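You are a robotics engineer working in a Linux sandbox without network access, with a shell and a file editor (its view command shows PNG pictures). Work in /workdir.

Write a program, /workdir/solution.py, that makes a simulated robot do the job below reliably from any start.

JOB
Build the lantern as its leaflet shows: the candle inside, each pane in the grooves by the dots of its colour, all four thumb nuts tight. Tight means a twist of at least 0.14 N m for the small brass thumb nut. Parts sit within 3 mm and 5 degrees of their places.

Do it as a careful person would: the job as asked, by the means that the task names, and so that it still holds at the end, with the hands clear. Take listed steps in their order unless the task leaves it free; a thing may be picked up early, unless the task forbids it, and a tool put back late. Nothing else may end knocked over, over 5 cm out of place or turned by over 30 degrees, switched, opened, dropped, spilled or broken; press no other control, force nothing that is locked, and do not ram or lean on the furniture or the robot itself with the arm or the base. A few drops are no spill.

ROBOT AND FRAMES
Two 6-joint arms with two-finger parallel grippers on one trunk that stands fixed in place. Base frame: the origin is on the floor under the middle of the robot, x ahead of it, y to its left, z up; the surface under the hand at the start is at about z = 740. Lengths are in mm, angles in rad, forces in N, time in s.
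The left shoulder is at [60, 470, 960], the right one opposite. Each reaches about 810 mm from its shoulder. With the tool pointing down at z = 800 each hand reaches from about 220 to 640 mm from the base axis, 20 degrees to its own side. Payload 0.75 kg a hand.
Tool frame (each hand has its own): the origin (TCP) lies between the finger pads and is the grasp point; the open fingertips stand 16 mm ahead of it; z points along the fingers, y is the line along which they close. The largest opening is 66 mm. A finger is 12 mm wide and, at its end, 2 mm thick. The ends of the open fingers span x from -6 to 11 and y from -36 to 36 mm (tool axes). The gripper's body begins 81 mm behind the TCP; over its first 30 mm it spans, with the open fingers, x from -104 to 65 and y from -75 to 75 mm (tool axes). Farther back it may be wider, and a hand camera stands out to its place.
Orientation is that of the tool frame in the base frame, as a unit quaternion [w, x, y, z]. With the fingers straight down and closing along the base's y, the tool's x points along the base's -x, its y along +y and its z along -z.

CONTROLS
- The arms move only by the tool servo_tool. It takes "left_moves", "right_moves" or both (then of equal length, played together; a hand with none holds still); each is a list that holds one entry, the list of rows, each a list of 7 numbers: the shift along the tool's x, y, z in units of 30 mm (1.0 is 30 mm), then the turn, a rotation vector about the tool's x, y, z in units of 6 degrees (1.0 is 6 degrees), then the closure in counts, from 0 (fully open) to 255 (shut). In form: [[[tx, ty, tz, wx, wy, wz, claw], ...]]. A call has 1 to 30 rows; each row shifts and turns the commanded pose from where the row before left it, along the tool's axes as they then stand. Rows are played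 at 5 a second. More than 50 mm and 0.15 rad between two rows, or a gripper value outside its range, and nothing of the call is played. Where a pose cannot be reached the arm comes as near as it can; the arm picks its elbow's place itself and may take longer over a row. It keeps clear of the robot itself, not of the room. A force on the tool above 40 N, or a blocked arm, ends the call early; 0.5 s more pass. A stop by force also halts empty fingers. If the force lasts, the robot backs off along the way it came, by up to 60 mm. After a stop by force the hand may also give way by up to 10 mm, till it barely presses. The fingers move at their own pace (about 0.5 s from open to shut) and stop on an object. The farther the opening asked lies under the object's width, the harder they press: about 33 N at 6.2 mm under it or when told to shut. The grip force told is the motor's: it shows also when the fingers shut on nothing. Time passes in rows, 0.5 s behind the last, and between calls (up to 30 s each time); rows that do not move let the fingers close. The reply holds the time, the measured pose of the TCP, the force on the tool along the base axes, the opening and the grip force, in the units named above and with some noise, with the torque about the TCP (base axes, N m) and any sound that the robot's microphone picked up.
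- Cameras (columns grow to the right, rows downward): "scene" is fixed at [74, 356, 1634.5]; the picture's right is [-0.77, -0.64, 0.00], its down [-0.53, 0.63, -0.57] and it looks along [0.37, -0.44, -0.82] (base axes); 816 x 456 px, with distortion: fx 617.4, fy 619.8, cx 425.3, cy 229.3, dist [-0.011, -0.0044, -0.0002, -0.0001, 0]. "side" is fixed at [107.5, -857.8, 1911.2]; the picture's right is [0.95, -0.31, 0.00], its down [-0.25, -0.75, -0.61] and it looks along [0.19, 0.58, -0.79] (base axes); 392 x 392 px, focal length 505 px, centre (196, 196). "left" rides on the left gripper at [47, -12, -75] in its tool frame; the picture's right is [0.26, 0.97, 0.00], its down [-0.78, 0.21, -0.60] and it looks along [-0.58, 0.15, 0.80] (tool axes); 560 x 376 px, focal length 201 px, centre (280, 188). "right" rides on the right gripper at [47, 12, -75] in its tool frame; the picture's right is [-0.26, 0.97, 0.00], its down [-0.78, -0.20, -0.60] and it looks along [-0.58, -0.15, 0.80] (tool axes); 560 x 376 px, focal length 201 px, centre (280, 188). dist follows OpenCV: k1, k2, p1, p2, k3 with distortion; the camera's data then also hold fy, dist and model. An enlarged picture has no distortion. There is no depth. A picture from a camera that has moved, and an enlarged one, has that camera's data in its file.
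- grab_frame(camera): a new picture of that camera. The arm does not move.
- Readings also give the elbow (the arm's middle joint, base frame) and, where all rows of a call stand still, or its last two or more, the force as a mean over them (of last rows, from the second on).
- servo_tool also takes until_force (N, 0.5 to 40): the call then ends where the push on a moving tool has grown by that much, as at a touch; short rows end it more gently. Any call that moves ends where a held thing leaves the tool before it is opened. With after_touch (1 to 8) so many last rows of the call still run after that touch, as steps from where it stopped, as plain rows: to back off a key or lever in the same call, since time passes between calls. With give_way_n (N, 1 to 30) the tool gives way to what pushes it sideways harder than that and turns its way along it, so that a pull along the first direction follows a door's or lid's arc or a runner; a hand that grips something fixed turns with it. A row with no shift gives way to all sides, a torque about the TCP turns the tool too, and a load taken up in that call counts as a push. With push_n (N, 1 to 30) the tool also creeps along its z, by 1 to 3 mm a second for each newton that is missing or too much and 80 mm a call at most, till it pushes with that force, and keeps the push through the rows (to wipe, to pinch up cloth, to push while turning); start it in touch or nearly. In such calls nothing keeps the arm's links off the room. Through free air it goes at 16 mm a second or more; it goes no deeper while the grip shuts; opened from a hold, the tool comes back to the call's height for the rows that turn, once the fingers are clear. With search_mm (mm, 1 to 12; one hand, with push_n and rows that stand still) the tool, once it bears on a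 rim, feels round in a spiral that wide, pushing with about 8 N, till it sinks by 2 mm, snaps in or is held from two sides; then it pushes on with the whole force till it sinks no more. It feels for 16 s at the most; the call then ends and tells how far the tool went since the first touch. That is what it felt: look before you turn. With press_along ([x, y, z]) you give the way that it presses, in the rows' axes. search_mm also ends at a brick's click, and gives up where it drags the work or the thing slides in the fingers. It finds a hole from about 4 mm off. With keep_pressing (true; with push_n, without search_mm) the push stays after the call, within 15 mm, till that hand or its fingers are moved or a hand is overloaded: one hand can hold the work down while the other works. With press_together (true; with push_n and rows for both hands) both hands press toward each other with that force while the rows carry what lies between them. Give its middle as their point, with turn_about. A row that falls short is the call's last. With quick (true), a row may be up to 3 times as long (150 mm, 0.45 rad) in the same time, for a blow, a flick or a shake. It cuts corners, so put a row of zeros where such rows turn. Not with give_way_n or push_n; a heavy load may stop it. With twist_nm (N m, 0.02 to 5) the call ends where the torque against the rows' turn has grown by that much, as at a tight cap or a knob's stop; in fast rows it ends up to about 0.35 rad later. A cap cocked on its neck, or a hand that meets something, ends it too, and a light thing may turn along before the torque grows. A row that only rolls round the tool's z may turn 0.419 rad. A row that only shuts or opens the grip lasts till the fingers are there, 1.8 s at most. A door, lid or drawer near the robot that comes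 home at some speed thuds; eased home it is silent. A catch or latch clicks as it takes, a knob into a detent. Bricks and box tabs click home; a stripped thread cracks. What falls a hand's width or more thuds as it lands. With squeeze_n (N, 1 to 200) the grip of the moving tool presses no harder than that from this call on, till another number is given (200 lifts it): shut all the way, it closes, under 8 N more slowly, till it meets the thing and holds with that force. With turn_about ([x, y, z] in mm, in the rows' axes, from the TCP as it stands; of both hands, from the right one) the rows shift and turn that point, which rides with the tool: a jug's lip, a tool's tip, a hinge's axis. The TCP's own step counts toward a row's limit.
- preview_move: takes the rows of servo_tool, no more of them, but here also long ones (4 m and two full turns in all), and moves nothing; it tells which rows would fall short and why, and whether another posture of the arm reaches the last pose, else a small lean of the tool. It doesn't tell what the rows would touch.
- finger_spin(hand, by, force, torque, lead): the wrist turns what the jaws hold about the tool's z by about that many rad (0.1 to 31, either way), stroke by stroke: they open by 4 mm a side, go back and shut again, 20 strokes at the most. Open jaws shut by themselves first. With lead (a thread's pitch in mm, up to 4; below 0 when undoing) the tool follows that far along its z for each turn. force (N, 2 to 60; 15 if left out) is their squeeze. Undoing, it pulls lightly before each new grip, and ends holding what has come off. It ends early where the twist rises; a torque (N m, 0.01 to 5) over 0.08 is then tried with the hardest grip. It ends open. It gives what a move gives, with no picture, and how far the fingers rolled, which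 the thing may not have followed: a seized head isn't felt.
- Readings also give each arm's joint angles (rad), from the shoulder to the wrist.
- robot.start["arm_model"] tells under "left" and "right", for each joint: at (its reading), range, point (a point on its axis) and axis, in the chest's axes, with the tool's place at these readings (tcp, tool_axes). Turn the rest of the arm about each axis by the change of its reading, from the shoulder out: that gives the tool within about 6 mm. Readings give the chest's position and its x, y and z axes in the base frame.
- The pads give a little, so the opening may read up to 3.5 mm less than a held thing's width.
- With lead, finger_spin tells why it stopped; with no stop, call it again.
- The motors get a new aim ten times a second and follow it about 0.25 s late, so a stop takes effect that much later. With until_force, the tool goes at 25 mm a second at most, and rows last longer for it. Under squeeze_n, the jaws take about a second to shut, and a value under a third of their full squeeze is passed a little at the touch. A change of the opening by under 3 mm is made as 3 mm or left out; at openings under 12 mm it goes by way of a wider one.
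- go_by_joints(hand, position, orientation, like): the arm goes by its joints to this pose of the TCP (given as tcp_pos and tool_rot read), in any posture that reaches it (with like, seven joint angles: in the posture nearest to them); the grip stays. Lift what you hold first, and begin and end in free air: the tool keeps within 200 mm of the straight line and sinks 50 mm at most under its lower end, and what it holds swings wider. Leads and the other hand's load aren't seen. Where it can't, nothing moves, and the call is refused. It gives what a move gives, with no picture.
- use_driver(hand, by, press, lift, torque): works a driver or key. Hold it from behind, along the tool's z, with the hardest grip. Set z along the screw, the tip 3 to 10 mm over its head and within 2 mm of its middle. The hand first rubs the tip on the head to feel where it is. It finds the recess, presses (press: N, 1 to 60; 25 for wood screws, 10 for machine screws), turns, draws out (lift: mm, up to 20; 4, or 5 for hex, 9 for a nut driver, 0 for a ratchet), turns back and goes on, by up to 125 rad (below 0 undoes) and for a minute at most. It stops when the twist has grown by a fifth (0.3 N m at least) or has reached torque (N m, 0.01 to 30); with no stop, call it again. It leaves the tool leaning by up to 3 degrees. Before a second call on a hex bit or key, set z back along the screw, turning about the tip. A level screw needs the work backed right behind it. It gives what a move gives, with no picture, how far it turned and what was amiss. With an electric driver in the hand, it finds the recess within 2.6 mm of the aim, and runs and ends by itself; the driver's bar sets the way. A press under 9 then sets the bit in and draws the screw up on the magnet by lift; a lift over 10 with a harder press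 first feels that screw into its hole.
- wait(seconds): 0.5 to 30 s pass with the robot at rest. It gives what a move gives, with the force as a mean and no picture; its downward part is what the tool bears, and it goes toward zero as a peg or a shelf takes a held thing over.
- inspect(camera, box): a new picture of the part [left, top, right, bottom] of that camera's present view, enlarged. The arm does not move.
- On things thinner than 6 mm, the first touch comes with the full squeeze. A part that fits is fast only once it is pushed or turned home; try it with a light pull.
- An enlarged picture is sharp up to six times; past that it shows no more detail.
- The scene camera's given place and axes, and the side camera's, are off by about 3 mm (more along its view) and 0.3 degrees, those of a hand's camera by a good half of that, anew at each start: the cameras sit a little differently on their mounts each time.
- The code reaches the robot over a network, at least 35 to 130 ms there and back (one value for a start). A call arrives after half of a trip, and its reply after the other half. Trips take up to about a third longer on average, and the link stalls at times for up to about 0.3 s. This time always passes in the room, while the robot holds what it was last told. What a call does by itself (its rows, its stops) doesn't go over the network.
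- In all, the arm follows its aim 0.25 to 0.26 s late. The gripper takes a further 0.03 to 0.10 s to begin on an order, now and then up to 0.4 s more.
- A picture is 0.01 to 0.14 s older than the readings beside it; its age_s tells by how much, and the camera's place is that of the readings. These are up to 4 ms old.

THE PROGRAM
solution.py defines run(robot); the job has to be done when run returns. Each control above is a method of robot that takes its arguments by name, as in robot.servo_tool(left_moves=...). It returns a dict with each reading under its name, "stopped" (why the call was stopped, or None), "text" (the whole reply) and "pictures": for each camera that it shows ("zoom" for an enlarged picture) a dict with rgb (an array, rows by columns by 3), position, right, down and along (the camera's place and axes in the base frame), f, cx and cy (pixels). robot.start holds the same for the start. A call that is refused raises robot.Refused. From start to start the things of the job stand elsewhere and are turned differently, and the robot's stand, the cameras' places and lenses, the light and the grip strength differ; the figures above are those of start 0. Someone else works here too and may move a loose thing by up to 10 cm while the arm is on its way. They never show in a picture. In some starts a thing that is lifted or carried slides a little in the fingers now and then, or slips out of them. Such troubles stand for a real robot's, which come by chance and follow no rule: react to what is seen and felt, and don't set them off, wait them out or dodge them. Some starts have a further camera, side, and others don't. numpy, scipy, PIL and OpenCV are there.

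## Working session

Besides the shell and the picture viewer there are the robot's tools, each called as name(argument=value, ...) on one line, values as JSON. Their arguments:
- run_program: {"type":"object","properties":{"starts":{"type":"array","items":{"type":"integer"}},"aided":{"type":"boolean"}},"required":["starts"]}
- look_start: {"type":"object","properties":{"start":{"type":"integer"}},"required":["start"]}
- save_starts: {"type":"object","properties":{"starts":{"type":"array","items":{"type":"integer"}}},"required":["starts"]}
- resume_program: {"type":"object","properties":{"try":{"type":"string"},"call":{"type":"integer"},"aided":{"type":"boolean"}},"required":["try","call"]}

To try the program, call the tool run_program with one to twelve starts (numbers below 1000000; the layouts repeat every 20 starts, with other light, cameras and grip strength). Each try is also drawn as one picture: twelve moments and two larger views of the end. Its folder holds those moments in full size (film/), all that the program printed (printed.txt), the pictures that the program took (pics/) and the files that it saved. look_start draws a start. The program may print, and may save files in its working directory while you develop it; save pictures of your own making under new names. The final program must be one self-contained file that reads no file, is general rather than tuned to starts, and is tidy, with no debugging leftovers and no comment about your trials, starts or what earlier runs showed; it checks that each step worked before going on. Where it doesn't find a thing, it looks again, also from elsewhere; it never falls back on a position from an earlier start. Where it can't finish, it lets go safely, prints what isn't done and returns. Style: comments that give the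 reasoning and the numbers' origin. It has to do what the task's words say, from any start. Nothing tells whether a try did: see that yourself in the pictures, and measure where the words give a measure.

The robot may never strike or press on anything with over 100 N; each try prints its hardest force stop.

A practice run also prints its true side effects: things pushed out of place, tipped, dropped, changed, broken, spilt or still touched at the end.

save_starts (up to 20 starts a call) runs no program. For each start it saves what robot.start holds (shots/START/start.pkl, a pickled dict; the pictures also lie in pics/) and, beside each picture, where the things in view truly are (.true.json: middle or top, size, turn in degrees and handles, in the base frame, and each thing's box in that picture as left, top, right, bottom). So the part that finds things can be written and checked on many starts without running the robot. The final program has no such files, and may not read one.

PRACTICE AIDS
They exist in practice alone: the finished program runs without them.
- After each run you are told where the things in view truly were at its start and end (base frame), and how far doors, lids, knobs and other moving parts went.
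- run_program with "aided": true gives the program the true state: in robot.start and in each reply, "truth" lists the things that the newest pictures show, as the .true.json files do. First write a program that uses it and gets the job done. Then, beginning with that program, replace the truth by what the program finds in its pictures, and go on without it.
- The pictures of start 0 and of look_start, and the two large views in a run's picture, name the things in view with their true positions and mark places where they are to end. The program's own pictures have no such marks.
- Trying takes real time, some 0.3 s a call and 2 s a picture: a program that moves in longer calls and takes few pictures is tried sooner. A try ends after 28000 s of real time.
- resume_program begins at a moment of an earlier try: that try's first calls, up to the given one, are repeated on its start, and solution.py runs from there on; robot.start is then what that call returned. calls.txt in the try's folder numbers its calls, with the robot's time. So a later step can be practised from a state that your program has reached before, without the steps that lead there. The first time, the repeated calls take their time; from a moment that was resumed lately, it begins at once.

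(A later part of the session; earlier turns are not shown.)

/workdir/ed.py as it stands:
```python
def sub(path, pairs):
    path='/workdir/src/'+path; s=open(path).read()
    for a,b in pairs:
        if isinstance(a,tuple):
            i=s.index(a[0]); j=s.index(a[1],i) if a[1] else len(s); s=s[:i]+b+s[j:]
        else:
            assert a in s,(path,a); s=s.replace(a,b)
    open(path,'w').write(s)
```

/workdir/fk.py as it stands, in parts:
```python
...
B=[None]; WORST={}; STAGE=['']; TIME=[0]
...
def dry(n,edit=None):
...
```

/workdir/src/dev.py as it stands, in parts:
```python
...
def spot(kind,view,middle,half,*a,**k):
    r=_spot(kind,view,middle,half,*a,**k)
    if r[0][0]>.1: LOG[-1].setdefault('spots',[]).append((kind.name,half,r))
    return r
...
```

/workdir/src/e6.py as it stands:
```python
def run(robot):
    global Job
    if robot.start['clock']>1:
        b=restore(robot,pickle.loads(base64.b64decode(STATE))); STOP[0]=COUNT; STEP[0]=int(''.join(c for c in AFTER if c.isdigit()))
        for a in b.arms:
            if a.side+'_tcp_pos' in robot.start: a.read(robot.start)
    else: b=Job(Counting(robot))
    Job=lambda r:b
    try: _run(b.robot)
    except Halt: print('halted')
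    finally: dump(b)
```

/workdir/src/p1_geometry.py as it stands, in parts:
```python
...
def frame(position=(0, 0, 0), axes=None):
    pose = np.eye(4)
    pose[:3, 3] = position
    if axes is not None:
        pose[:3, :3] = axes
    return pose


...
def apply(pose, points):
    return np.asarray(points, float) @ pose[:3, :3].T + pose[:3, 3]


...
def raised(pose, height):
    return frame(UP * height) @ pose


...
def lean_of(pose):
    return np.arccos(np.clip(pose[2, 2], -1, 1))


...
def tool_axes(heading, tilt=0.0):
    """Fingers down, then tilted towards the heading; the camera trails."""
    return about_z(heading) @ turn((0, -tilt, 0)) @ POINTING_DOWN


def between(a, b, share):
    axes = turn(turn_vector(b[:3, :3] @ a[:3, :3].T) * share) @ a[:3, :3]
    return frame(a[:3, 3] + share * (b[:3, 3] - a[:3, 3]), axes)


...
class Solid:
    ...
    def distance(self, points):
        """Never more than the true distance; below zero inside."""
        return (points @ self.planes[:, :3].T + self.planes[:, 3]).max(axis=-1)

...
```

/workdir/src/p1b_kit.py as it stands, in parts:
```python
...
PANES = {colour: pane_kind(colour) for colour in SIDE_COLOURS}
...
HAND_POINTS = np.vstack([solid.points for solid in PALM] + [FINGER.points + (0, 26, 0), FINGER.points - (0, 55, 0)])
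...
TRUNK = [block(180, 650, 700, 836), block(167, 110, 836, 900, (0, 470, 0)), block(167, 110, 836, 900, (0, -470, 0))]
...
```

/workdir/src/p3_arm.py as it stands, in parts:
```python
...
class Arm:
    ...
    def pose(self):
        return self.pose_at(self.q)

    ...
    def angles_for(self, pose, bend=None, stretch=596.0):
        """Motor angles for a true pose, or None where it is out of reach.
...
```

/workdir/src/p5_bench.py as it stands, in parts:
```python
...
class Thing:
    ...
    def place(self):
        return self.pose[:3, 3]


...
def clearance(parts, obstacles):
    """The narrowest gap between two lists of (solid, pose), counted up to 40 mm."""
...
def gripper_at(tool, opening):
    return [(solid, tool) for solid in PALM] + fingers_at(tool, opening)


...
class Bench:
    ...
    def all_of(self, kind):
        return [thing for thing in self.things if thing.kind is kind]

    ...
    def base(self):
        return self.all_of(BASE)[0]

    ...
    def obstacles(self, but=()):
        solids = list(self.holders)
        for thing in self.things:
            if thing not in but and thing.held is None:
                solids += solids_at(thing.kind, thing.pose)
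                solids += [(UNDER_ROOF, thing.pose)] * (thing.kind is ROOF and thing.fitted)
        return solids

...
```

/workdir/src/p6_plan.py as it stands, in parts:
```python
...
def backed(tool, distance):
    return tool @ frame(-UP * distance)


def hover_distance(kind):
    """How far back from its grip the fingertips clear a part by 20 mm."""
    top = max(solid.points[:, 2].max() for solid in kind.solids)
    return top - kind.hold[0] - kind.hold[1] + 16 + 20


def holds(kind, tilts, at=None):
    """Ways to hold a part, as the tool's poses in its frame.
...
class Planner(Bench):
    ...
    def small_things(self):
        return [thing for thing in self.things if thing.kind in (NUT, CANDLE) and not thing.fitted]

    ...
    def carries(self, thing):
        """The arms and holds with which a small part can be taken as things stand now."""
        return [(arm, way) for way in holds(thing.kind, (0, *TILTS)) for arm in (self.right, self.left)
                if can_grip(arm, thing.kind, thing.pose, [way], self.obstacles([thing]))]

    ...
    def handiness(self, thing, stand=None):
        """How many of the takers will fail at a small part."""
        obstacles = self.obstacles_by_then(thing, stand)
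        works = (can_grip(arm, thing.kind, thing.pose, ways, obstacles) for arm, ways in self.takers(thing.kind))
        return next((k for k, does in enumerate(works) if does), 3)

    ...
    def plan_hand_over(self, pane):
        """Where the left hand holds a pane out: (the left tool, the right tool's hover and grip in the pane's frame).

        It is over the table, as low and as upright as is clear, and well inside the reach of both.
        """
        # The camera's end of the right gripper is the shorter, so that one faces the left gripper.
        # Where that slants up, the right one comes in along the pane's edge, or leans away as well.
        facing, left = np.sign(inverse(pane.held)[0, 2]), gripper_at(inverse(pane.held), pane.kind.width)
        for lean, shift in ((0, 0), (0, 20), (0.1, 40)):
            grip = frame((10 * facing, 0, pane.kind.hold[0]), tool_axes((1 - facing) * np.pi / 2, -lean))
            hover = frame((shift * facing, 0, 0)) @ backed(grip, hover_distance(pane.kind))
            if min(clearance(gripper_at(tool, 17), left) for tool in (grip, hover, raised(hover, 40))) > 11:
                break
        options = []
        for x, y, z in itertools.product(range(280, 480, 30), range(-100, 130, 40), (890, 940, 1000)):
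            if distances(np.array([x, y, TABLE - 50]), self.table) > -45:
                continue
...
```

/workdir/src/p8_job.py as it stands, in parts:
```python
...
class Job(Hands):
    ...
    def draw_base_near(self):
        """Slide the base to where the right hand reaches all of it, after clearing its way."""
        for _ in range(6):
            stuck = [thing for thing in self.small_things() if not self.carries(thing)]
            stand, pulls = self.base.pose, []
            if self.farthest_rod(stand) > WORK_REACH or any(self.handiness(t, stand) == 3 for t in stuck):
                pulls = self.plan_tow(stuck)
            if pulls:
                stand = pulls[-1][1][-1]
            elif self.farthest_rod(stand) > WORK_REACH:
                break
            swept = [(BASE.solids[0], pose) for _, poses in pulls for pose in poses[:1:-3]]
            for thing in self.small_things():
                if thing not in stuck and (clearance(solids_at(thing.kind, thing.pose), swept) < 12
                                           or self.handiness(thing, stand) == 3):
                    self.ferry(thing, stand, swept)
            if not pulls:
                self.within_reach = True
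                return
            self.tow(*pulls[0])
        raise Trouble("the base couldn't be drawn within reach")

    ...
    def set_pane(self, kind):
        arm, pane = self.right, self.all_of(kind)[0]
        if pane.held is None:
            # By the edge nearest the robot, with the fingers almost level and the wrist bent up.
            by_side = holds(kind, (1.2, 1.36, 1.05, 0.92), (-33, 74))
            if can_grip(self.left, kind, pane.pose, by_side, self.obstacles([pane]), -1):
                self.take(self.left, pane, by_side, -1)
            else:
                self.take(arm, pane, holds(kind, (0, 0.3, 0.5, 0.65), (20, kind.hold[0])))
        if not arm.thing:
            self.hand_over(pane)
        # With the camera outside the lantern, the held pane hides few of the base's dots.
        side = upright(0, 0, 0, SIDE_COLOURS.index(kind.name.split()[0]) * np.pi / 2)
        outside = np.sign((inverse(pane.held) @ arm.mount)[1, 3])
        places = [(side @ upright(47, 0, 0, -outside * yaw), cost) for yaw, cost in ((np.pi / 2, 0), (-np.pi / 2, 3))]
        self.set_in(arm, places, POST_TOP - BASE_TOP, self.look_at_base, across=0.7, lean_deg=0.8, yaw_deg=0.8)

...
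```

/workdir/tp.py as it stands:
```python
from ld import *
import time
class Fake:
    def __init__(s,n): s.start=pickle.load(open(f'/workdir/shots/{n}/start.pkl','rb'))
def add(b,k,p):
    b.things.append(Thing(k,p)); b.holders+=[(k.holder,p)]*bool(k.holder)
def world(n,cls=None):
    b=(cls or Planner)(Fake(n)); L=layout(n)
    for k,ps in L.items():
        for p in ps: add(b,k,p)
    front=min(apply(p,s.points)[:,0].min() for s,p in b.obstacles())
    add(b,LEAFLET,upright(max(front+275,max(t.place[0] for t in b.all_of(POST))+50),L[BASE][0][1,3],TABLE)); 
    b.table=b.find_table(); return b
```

```bash
cd /workdir && cat > /tmp/d4.py <<'E'
import sys; sys.path.insert(0,'/workdir')
from tp import *
k=PANES['red']; hover=hover_distance(k)
for h in (74,):
  for tilt in (1.05,.92,.8,.7):
    left=gripper_at(frame((-33,0,h),tool_axes(0,tilt)),3); s=f'{h} {tilt}: '
    for off,lean,shift in ((10,0,20),(10,.1,40),(10,.2,40),(10,.25,40),(10,.3,40)):
        grip=frame((off,0,93),tool_axes(0,-lean)); hv=frame((shift,0,0))@backed(grip,hover)
        s+=' %3.0f/%3.0f'%(clearance(gripper_at(grip,17),left),min(clearance(gripper_at(p,17),left) for p in (between(grip,hv,.5),hv,raised(hv,30),raised(hv,60))))
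    print(s)
b=world(3); p=b.all_of(PANES['yellow'])[0]; print(b.left.limits)
for tilt in (1.05,.92,.8,.7,.6):
    tool=p.pose@holds(k,[tilt],(-33,74))[0]
    print(tilt,[b.left.angles_for(backed(tool,d),-1,603) for d in (0,46)], b.left.angles_for(tool,1,603))
E
python3 /tmp/d4.py
```

```text
74 1.05:   16/ 14  16/ 33  15/ 40  14/ 40  13/ 40
74 0.92:    5/  1  10/ 14  15/ 25  15/ 29  15/ 33
74 0.8:   -7/-12   3/  3   6/  8   8/ 13  10/ 17
74 0.7:  -17/-21  -6/ -6  -0/ -2   1/  1   3/  4
[[-3.05  3.05]
 [-1.82  1.22]
 [ 0.03  3.11]
 [-3.05  3.05]
 [-1.83  2.2 ]
 [-3.05  3.05]]
1.05 [None, None] None
0.92 [array([ 0.6 ,  0.24,  2.76,  0.58, -0.79, -0.1 ]), array([ 0.73,  0.02,  2.87,  0.8 , -0.72, -0.23])] None
0.8 [array([ 0.56,  0.15,  2.71,  0.66, -0.56, -0.24]), array([ 0.66, -0.09,  2.8 ,  0.98, -0.48, -0.5 ])] [ 0.56  0.15  2.71 -2.48  0.56  2.9 ]
0.7 [array([ 0.53,  0.1 ,  2.67,  0.8 , -0.39, -0.42]), array([ 0.6 , -0.14,  2.74,  1.3 , -0.33, -0.88])] [ 0.53  0.1   2.67 -2.34  0.39  2.72]
0.6 [array([ 0.49,  0.08,  2.61,  1.14, -0.25, -0.78]), array([ 0.55, -0.15,  2.66,  1.87, -0.27, -1.49])] [ 0.49  0.08  2.61 -2.01  0.25  2.36]
```

```bash
cd /workdir && cat > /tmp/d4.py <<'E'
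import sys; sys.path.insert(0,'/workdir')
import fk
from fk import *
b=dry(3); k=PANES['red']; p=b.all_of(k)[0]; print(p.place,[(t.kind.name,t.place.round()) for t in b.things if t.place[1]>0])
for tilt in (1.05,.98,.92,.8):
    tool=p.pose@holds(k,[tilt],(-33,74))[0]
    print(tilt,[b.left.angles_for(backed(tool,d),-1,s) for d,s in ((0,594),(hover_distance(k),602))], hover_distance(k), clearance(gripper_at(tool,17),b.obstacles([p])))
fk.B[0]=None
b=dry(13); print(b.base.place,[(t.kind.name[0],t.place[:2].round(),len(b.carries(t))) for t in b.small_things()])
E
python3 /tmp/d4.py
```

```text
3 !! red pane Trouble('the right hand has no clear grip on the red pane') set_pane take ferries 4 sim 465 cpu 22 {}
[388. 306. 746.] [('red pane', array([388., 306., 746.])), ('leaflet', array([548.,  57., 740.]))]
1.05 [None, None] 46.0 34.11577903207291
0.98 [None, None] 46.0 32.90402187126125
0.92 [None, None] 46.0 31.933408442223584
0.8 [array([ 0.77,  0.19,  2.62,  0.99, -0.57, -0.39]), array([ 0.88, -0.01,  2.7 ,  1.3 , -0.56, -0.63])] 46.0 30.467743531532225
13 !! tow Trouble("the nut can't be carried to a free spot") draw_base_near ferry ferry plan_ferry ferries 4 sim 61 cpu 41 {}
[451.  62. 762.] [('c', array([360., 189.]), 7), ('n', array([ 444., -220.]), 5), ('n', array([332., 132.]), 8), ('n', array([ 332., -204.]), 7), ('n', array([554., -89.]), 4)]
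```

```bash
cd /workdir && cat > /tmp/d4.py <<'E'
import sys; sys.path.insert(0,'/workdir')
import fk
from fk import *
b=world(3); k=PANES['red']; p=b.all_of(k)[0]; L=b.left; g=L.gap_to_trunk; L.gap_to_trunk=lambda q,p:99
for tilt in (1.2,1.05,.98,.92,.8):
    tool=p.pose@holds(k,[tilt],(-33,74))[0]
    for d in (0,46):
        t=backed(tool,d); q=L.angles_for(t,-1,603); pts=apply(t,HAND_POINTS); D=np.array([s.distance(pts) for s in TRUNK]); i,j=np.unravel_index(D.argmin(),D.shape)
        print(tilt,d,q,round(D.min()),i,HAND_POINTS[j],pts[j].round())
pf=Planner.plan_ferry
def f(s,t,stand,keep,takers):
    print('ferry',t.kind.name,t.place[:2].round(),'stand',stand is not None and stand[:2,3].round(),len(keep),[(a.side[0],round(np.pi-lean_of(w),1)) for a,w in s.carries(t)],s.handiness(t,stand))
    r=pf(s,t,stand,keep,takers); print('  ->',r[0].side,r[2][:2,3]); return r
Planner.plan_ferry=f
dry(13)
E
python3 /tmp/d4.py
```

```text
1.2 0 [ 0.92  0.51  2.69  0.82 -1.24  0.04] -15 1 [  45.   45. -240.] [120. 375. 865.]
1.2 46 [ 1.13  0.43  2.79  1.02 -1.24  0.07] -18 1 [  45.   45. -240.] [ 77. 378. 882.]
1.05 0 [ 0.87  0.37  2.68  0.83 -0.99 -0.08] -12 1 [  45.    45.  -213.3] [152. 372. 887.]
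1.05 46 [ 1.04  0.22  2.78  1.03 -0.97 -0.14] -12 1 [  45.    45.  -166.7] [153. 372. 887.]
0.98 0 [ 0.85  0.31  2.67  0.85 -0.87 -0.14] -2 1 [  45.    45.  -206.7] [163. 371. 898.]
0.98 46 [ 1.    0.14  2.77  1.07 -0.85 -0.25] -3 1 [  45.   45. -160.] [164. 371. 897.]
0.92 0 [ 0.82  0.26  2.66  0.88 -0.77 -0.21] 6 1 [  45.   45. -200.] [173. 370. 905.]
0.92 46 [ 0.96  0.08  2.75  1.12 -0.75 -0.36] 7 1 [  45.    45.  -153.3] [174. 370. 905.]
0.8 0 [ 0.77  0.19  2.62  0.99 -0.57 -0.39] 23 1 [  45.    45.  -193.3] [190. 369. 922.]
0.8 46 [ 0.88 -0.01  2.7   1.3  -0.56 -0.63] 23 1 [  45.    45.  -146.7] [190. 368. 922.]
ferry nut [341. -22.] stand [ 406. -120.] 7 [('r', np.float64(0.0)), ('l', np.float64(0.0)), ('r', np.float64(0.2)), ('l', np.float64(0.2)), ('r', np.float64(0.2)), ('l', np.float64(0.2)), ('r', np.float64(0.4)), ('l', np.float64(0.4)), ('r', np.float64(0.4)), ('l', np.float64(0.4)), ('r', np.float64(0.6)), ('l', np.float64(0.6)), ('r', np.float64(0.6))] 1
  -> right [ 444. -220.]
ferry nut [ 398. -138.] stand [ 406. -120.] 7 [('r', np.float64(0.0)), ('r', np.float64(0.2)), ('r', np.float64(0.2)), ('r', np.float64(0.4)), ('r', np.float64(0.4)), ('r', np.float64(0.6)), ('r', np.float64(0.6))] 3
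  -> right [332. 132.]
ferry nut [440. -60.] stand [ 406. -120.] 7 [('r', np.float64(0.0)), ('r', np.float64(0.2)), ('r', np.float64(0.2)), ('r', np.float64(0.4)), ('r', np.float64(0.4)), ('r', np.float64(0.6)), ('r', np.float64(0.6))] 3
  -> right [ 332. -204.]
ferry nut [554. -89.] stand [ 406. -120.] 7 [('r', np.float64(0.4)), ('r', np.float64(0.4)), ('r', np.float64(0.6)), ('r', np.float64(0.6))] 3
13 !! tow Trouble("the nut can't be carried to a free spot") draw_base_near ferry ferry f plan_ferry ferries 4 sim 61 cpu 41 {}
```

```bash
cd /workdir && python3 - <<'E'
from ed import sub
sub('p8_job.py',[("(1.2, 1.36, 1.05, 0.92)","(1.2, 1.36, 1.05, 0.92, 0.84)"),
("            for thing in self.small_things():\n                if thing not in stuck","            # Those with the fewest ways to be carried get the first choice of a spot.\n            for thing in sorted(self.small_things(), key=lambda thing: len(self.carries(thing))):\n                if thing not in stuck")])
sub('p6_plan.py',[("((0, 0), (0, 20), (0.1, 40))","((0, 0), (0, 20), (0.1, 40), (0.22, 40))")])
E
(python3 fk.py 3 4 9 > /tmp/a.txt &  python3 fk.py 13 10 19 > /tmp/b.txt; wait); cat /tmp/a.txt /tmp/b.txt; ./build.sh src/dev.py src/e6.py; ./bk.sh recover
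```

```text
3 ok ferries 5 sim 680 cpu 35 {'yellow pane': (2, 'r', [333.0, -142.0, 855.0]), 'red pane': (2, 'r', [292.0, -88.0, 855.0])}
4 ok ferries 7 sim 744 cpu 26 {}
9 ok ferries 5 sim 707 cpu 41 {}
13 ok ferries 9 sim 794 cpu 64 {}
10 ok ferries 7 sim 749 cpu 30 {}
19 ok ferries 8 sim 744 cpu 34 {}
```

```bash
cd /workdir && ls && wc -l src/*.py && ls runs | tail -20
```

```text
__pycache__
a1.py
a2.py
backup
bk.sh
build.sh
cal5.pkl
ed.py
ev.py
fk.py
ld.py
mont.py
o1.txt
o2.txt
pics
plot.py
res.sh
rs.py
runs
shots
solution.py
src
start0
t1.py
t2.py
t3.py
t4.py
t5.py
t6.py
t7.py
t8.py
t9.py
tab.py
tab2.py
tp.py
v
    92 src/dev.py
    38 src/e1.py
    31 src/e2.py
    14 src/e3.py
    60 src/e4.py
     8 src/e5.py
    11 src/e6.py
    56 src/e7.py
   148 src/p1_geometry.py
   152 src/p1b_kit.py
   270 src/p2_view.py
   323 src/p3_arm.py
   120 src/p4_calibrate.py
   257 src/p5_bench.py
   229 src/p6_plan.py
   383 src/p7_hands.py
   257 src/p8_job.py
     4 src/state.py
    74 src/v0.py
    80 src/x0.py
  2607 total
012_start31
013_start31
014_start31
015_start31
016_start31
017_start31
018_start31
019_start31
020_start31
021_start31
022_start31
023_start31
024_start40
024_start41
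024_start42
024_start43
024_start44
024_start45
024_start46
024_start47
```

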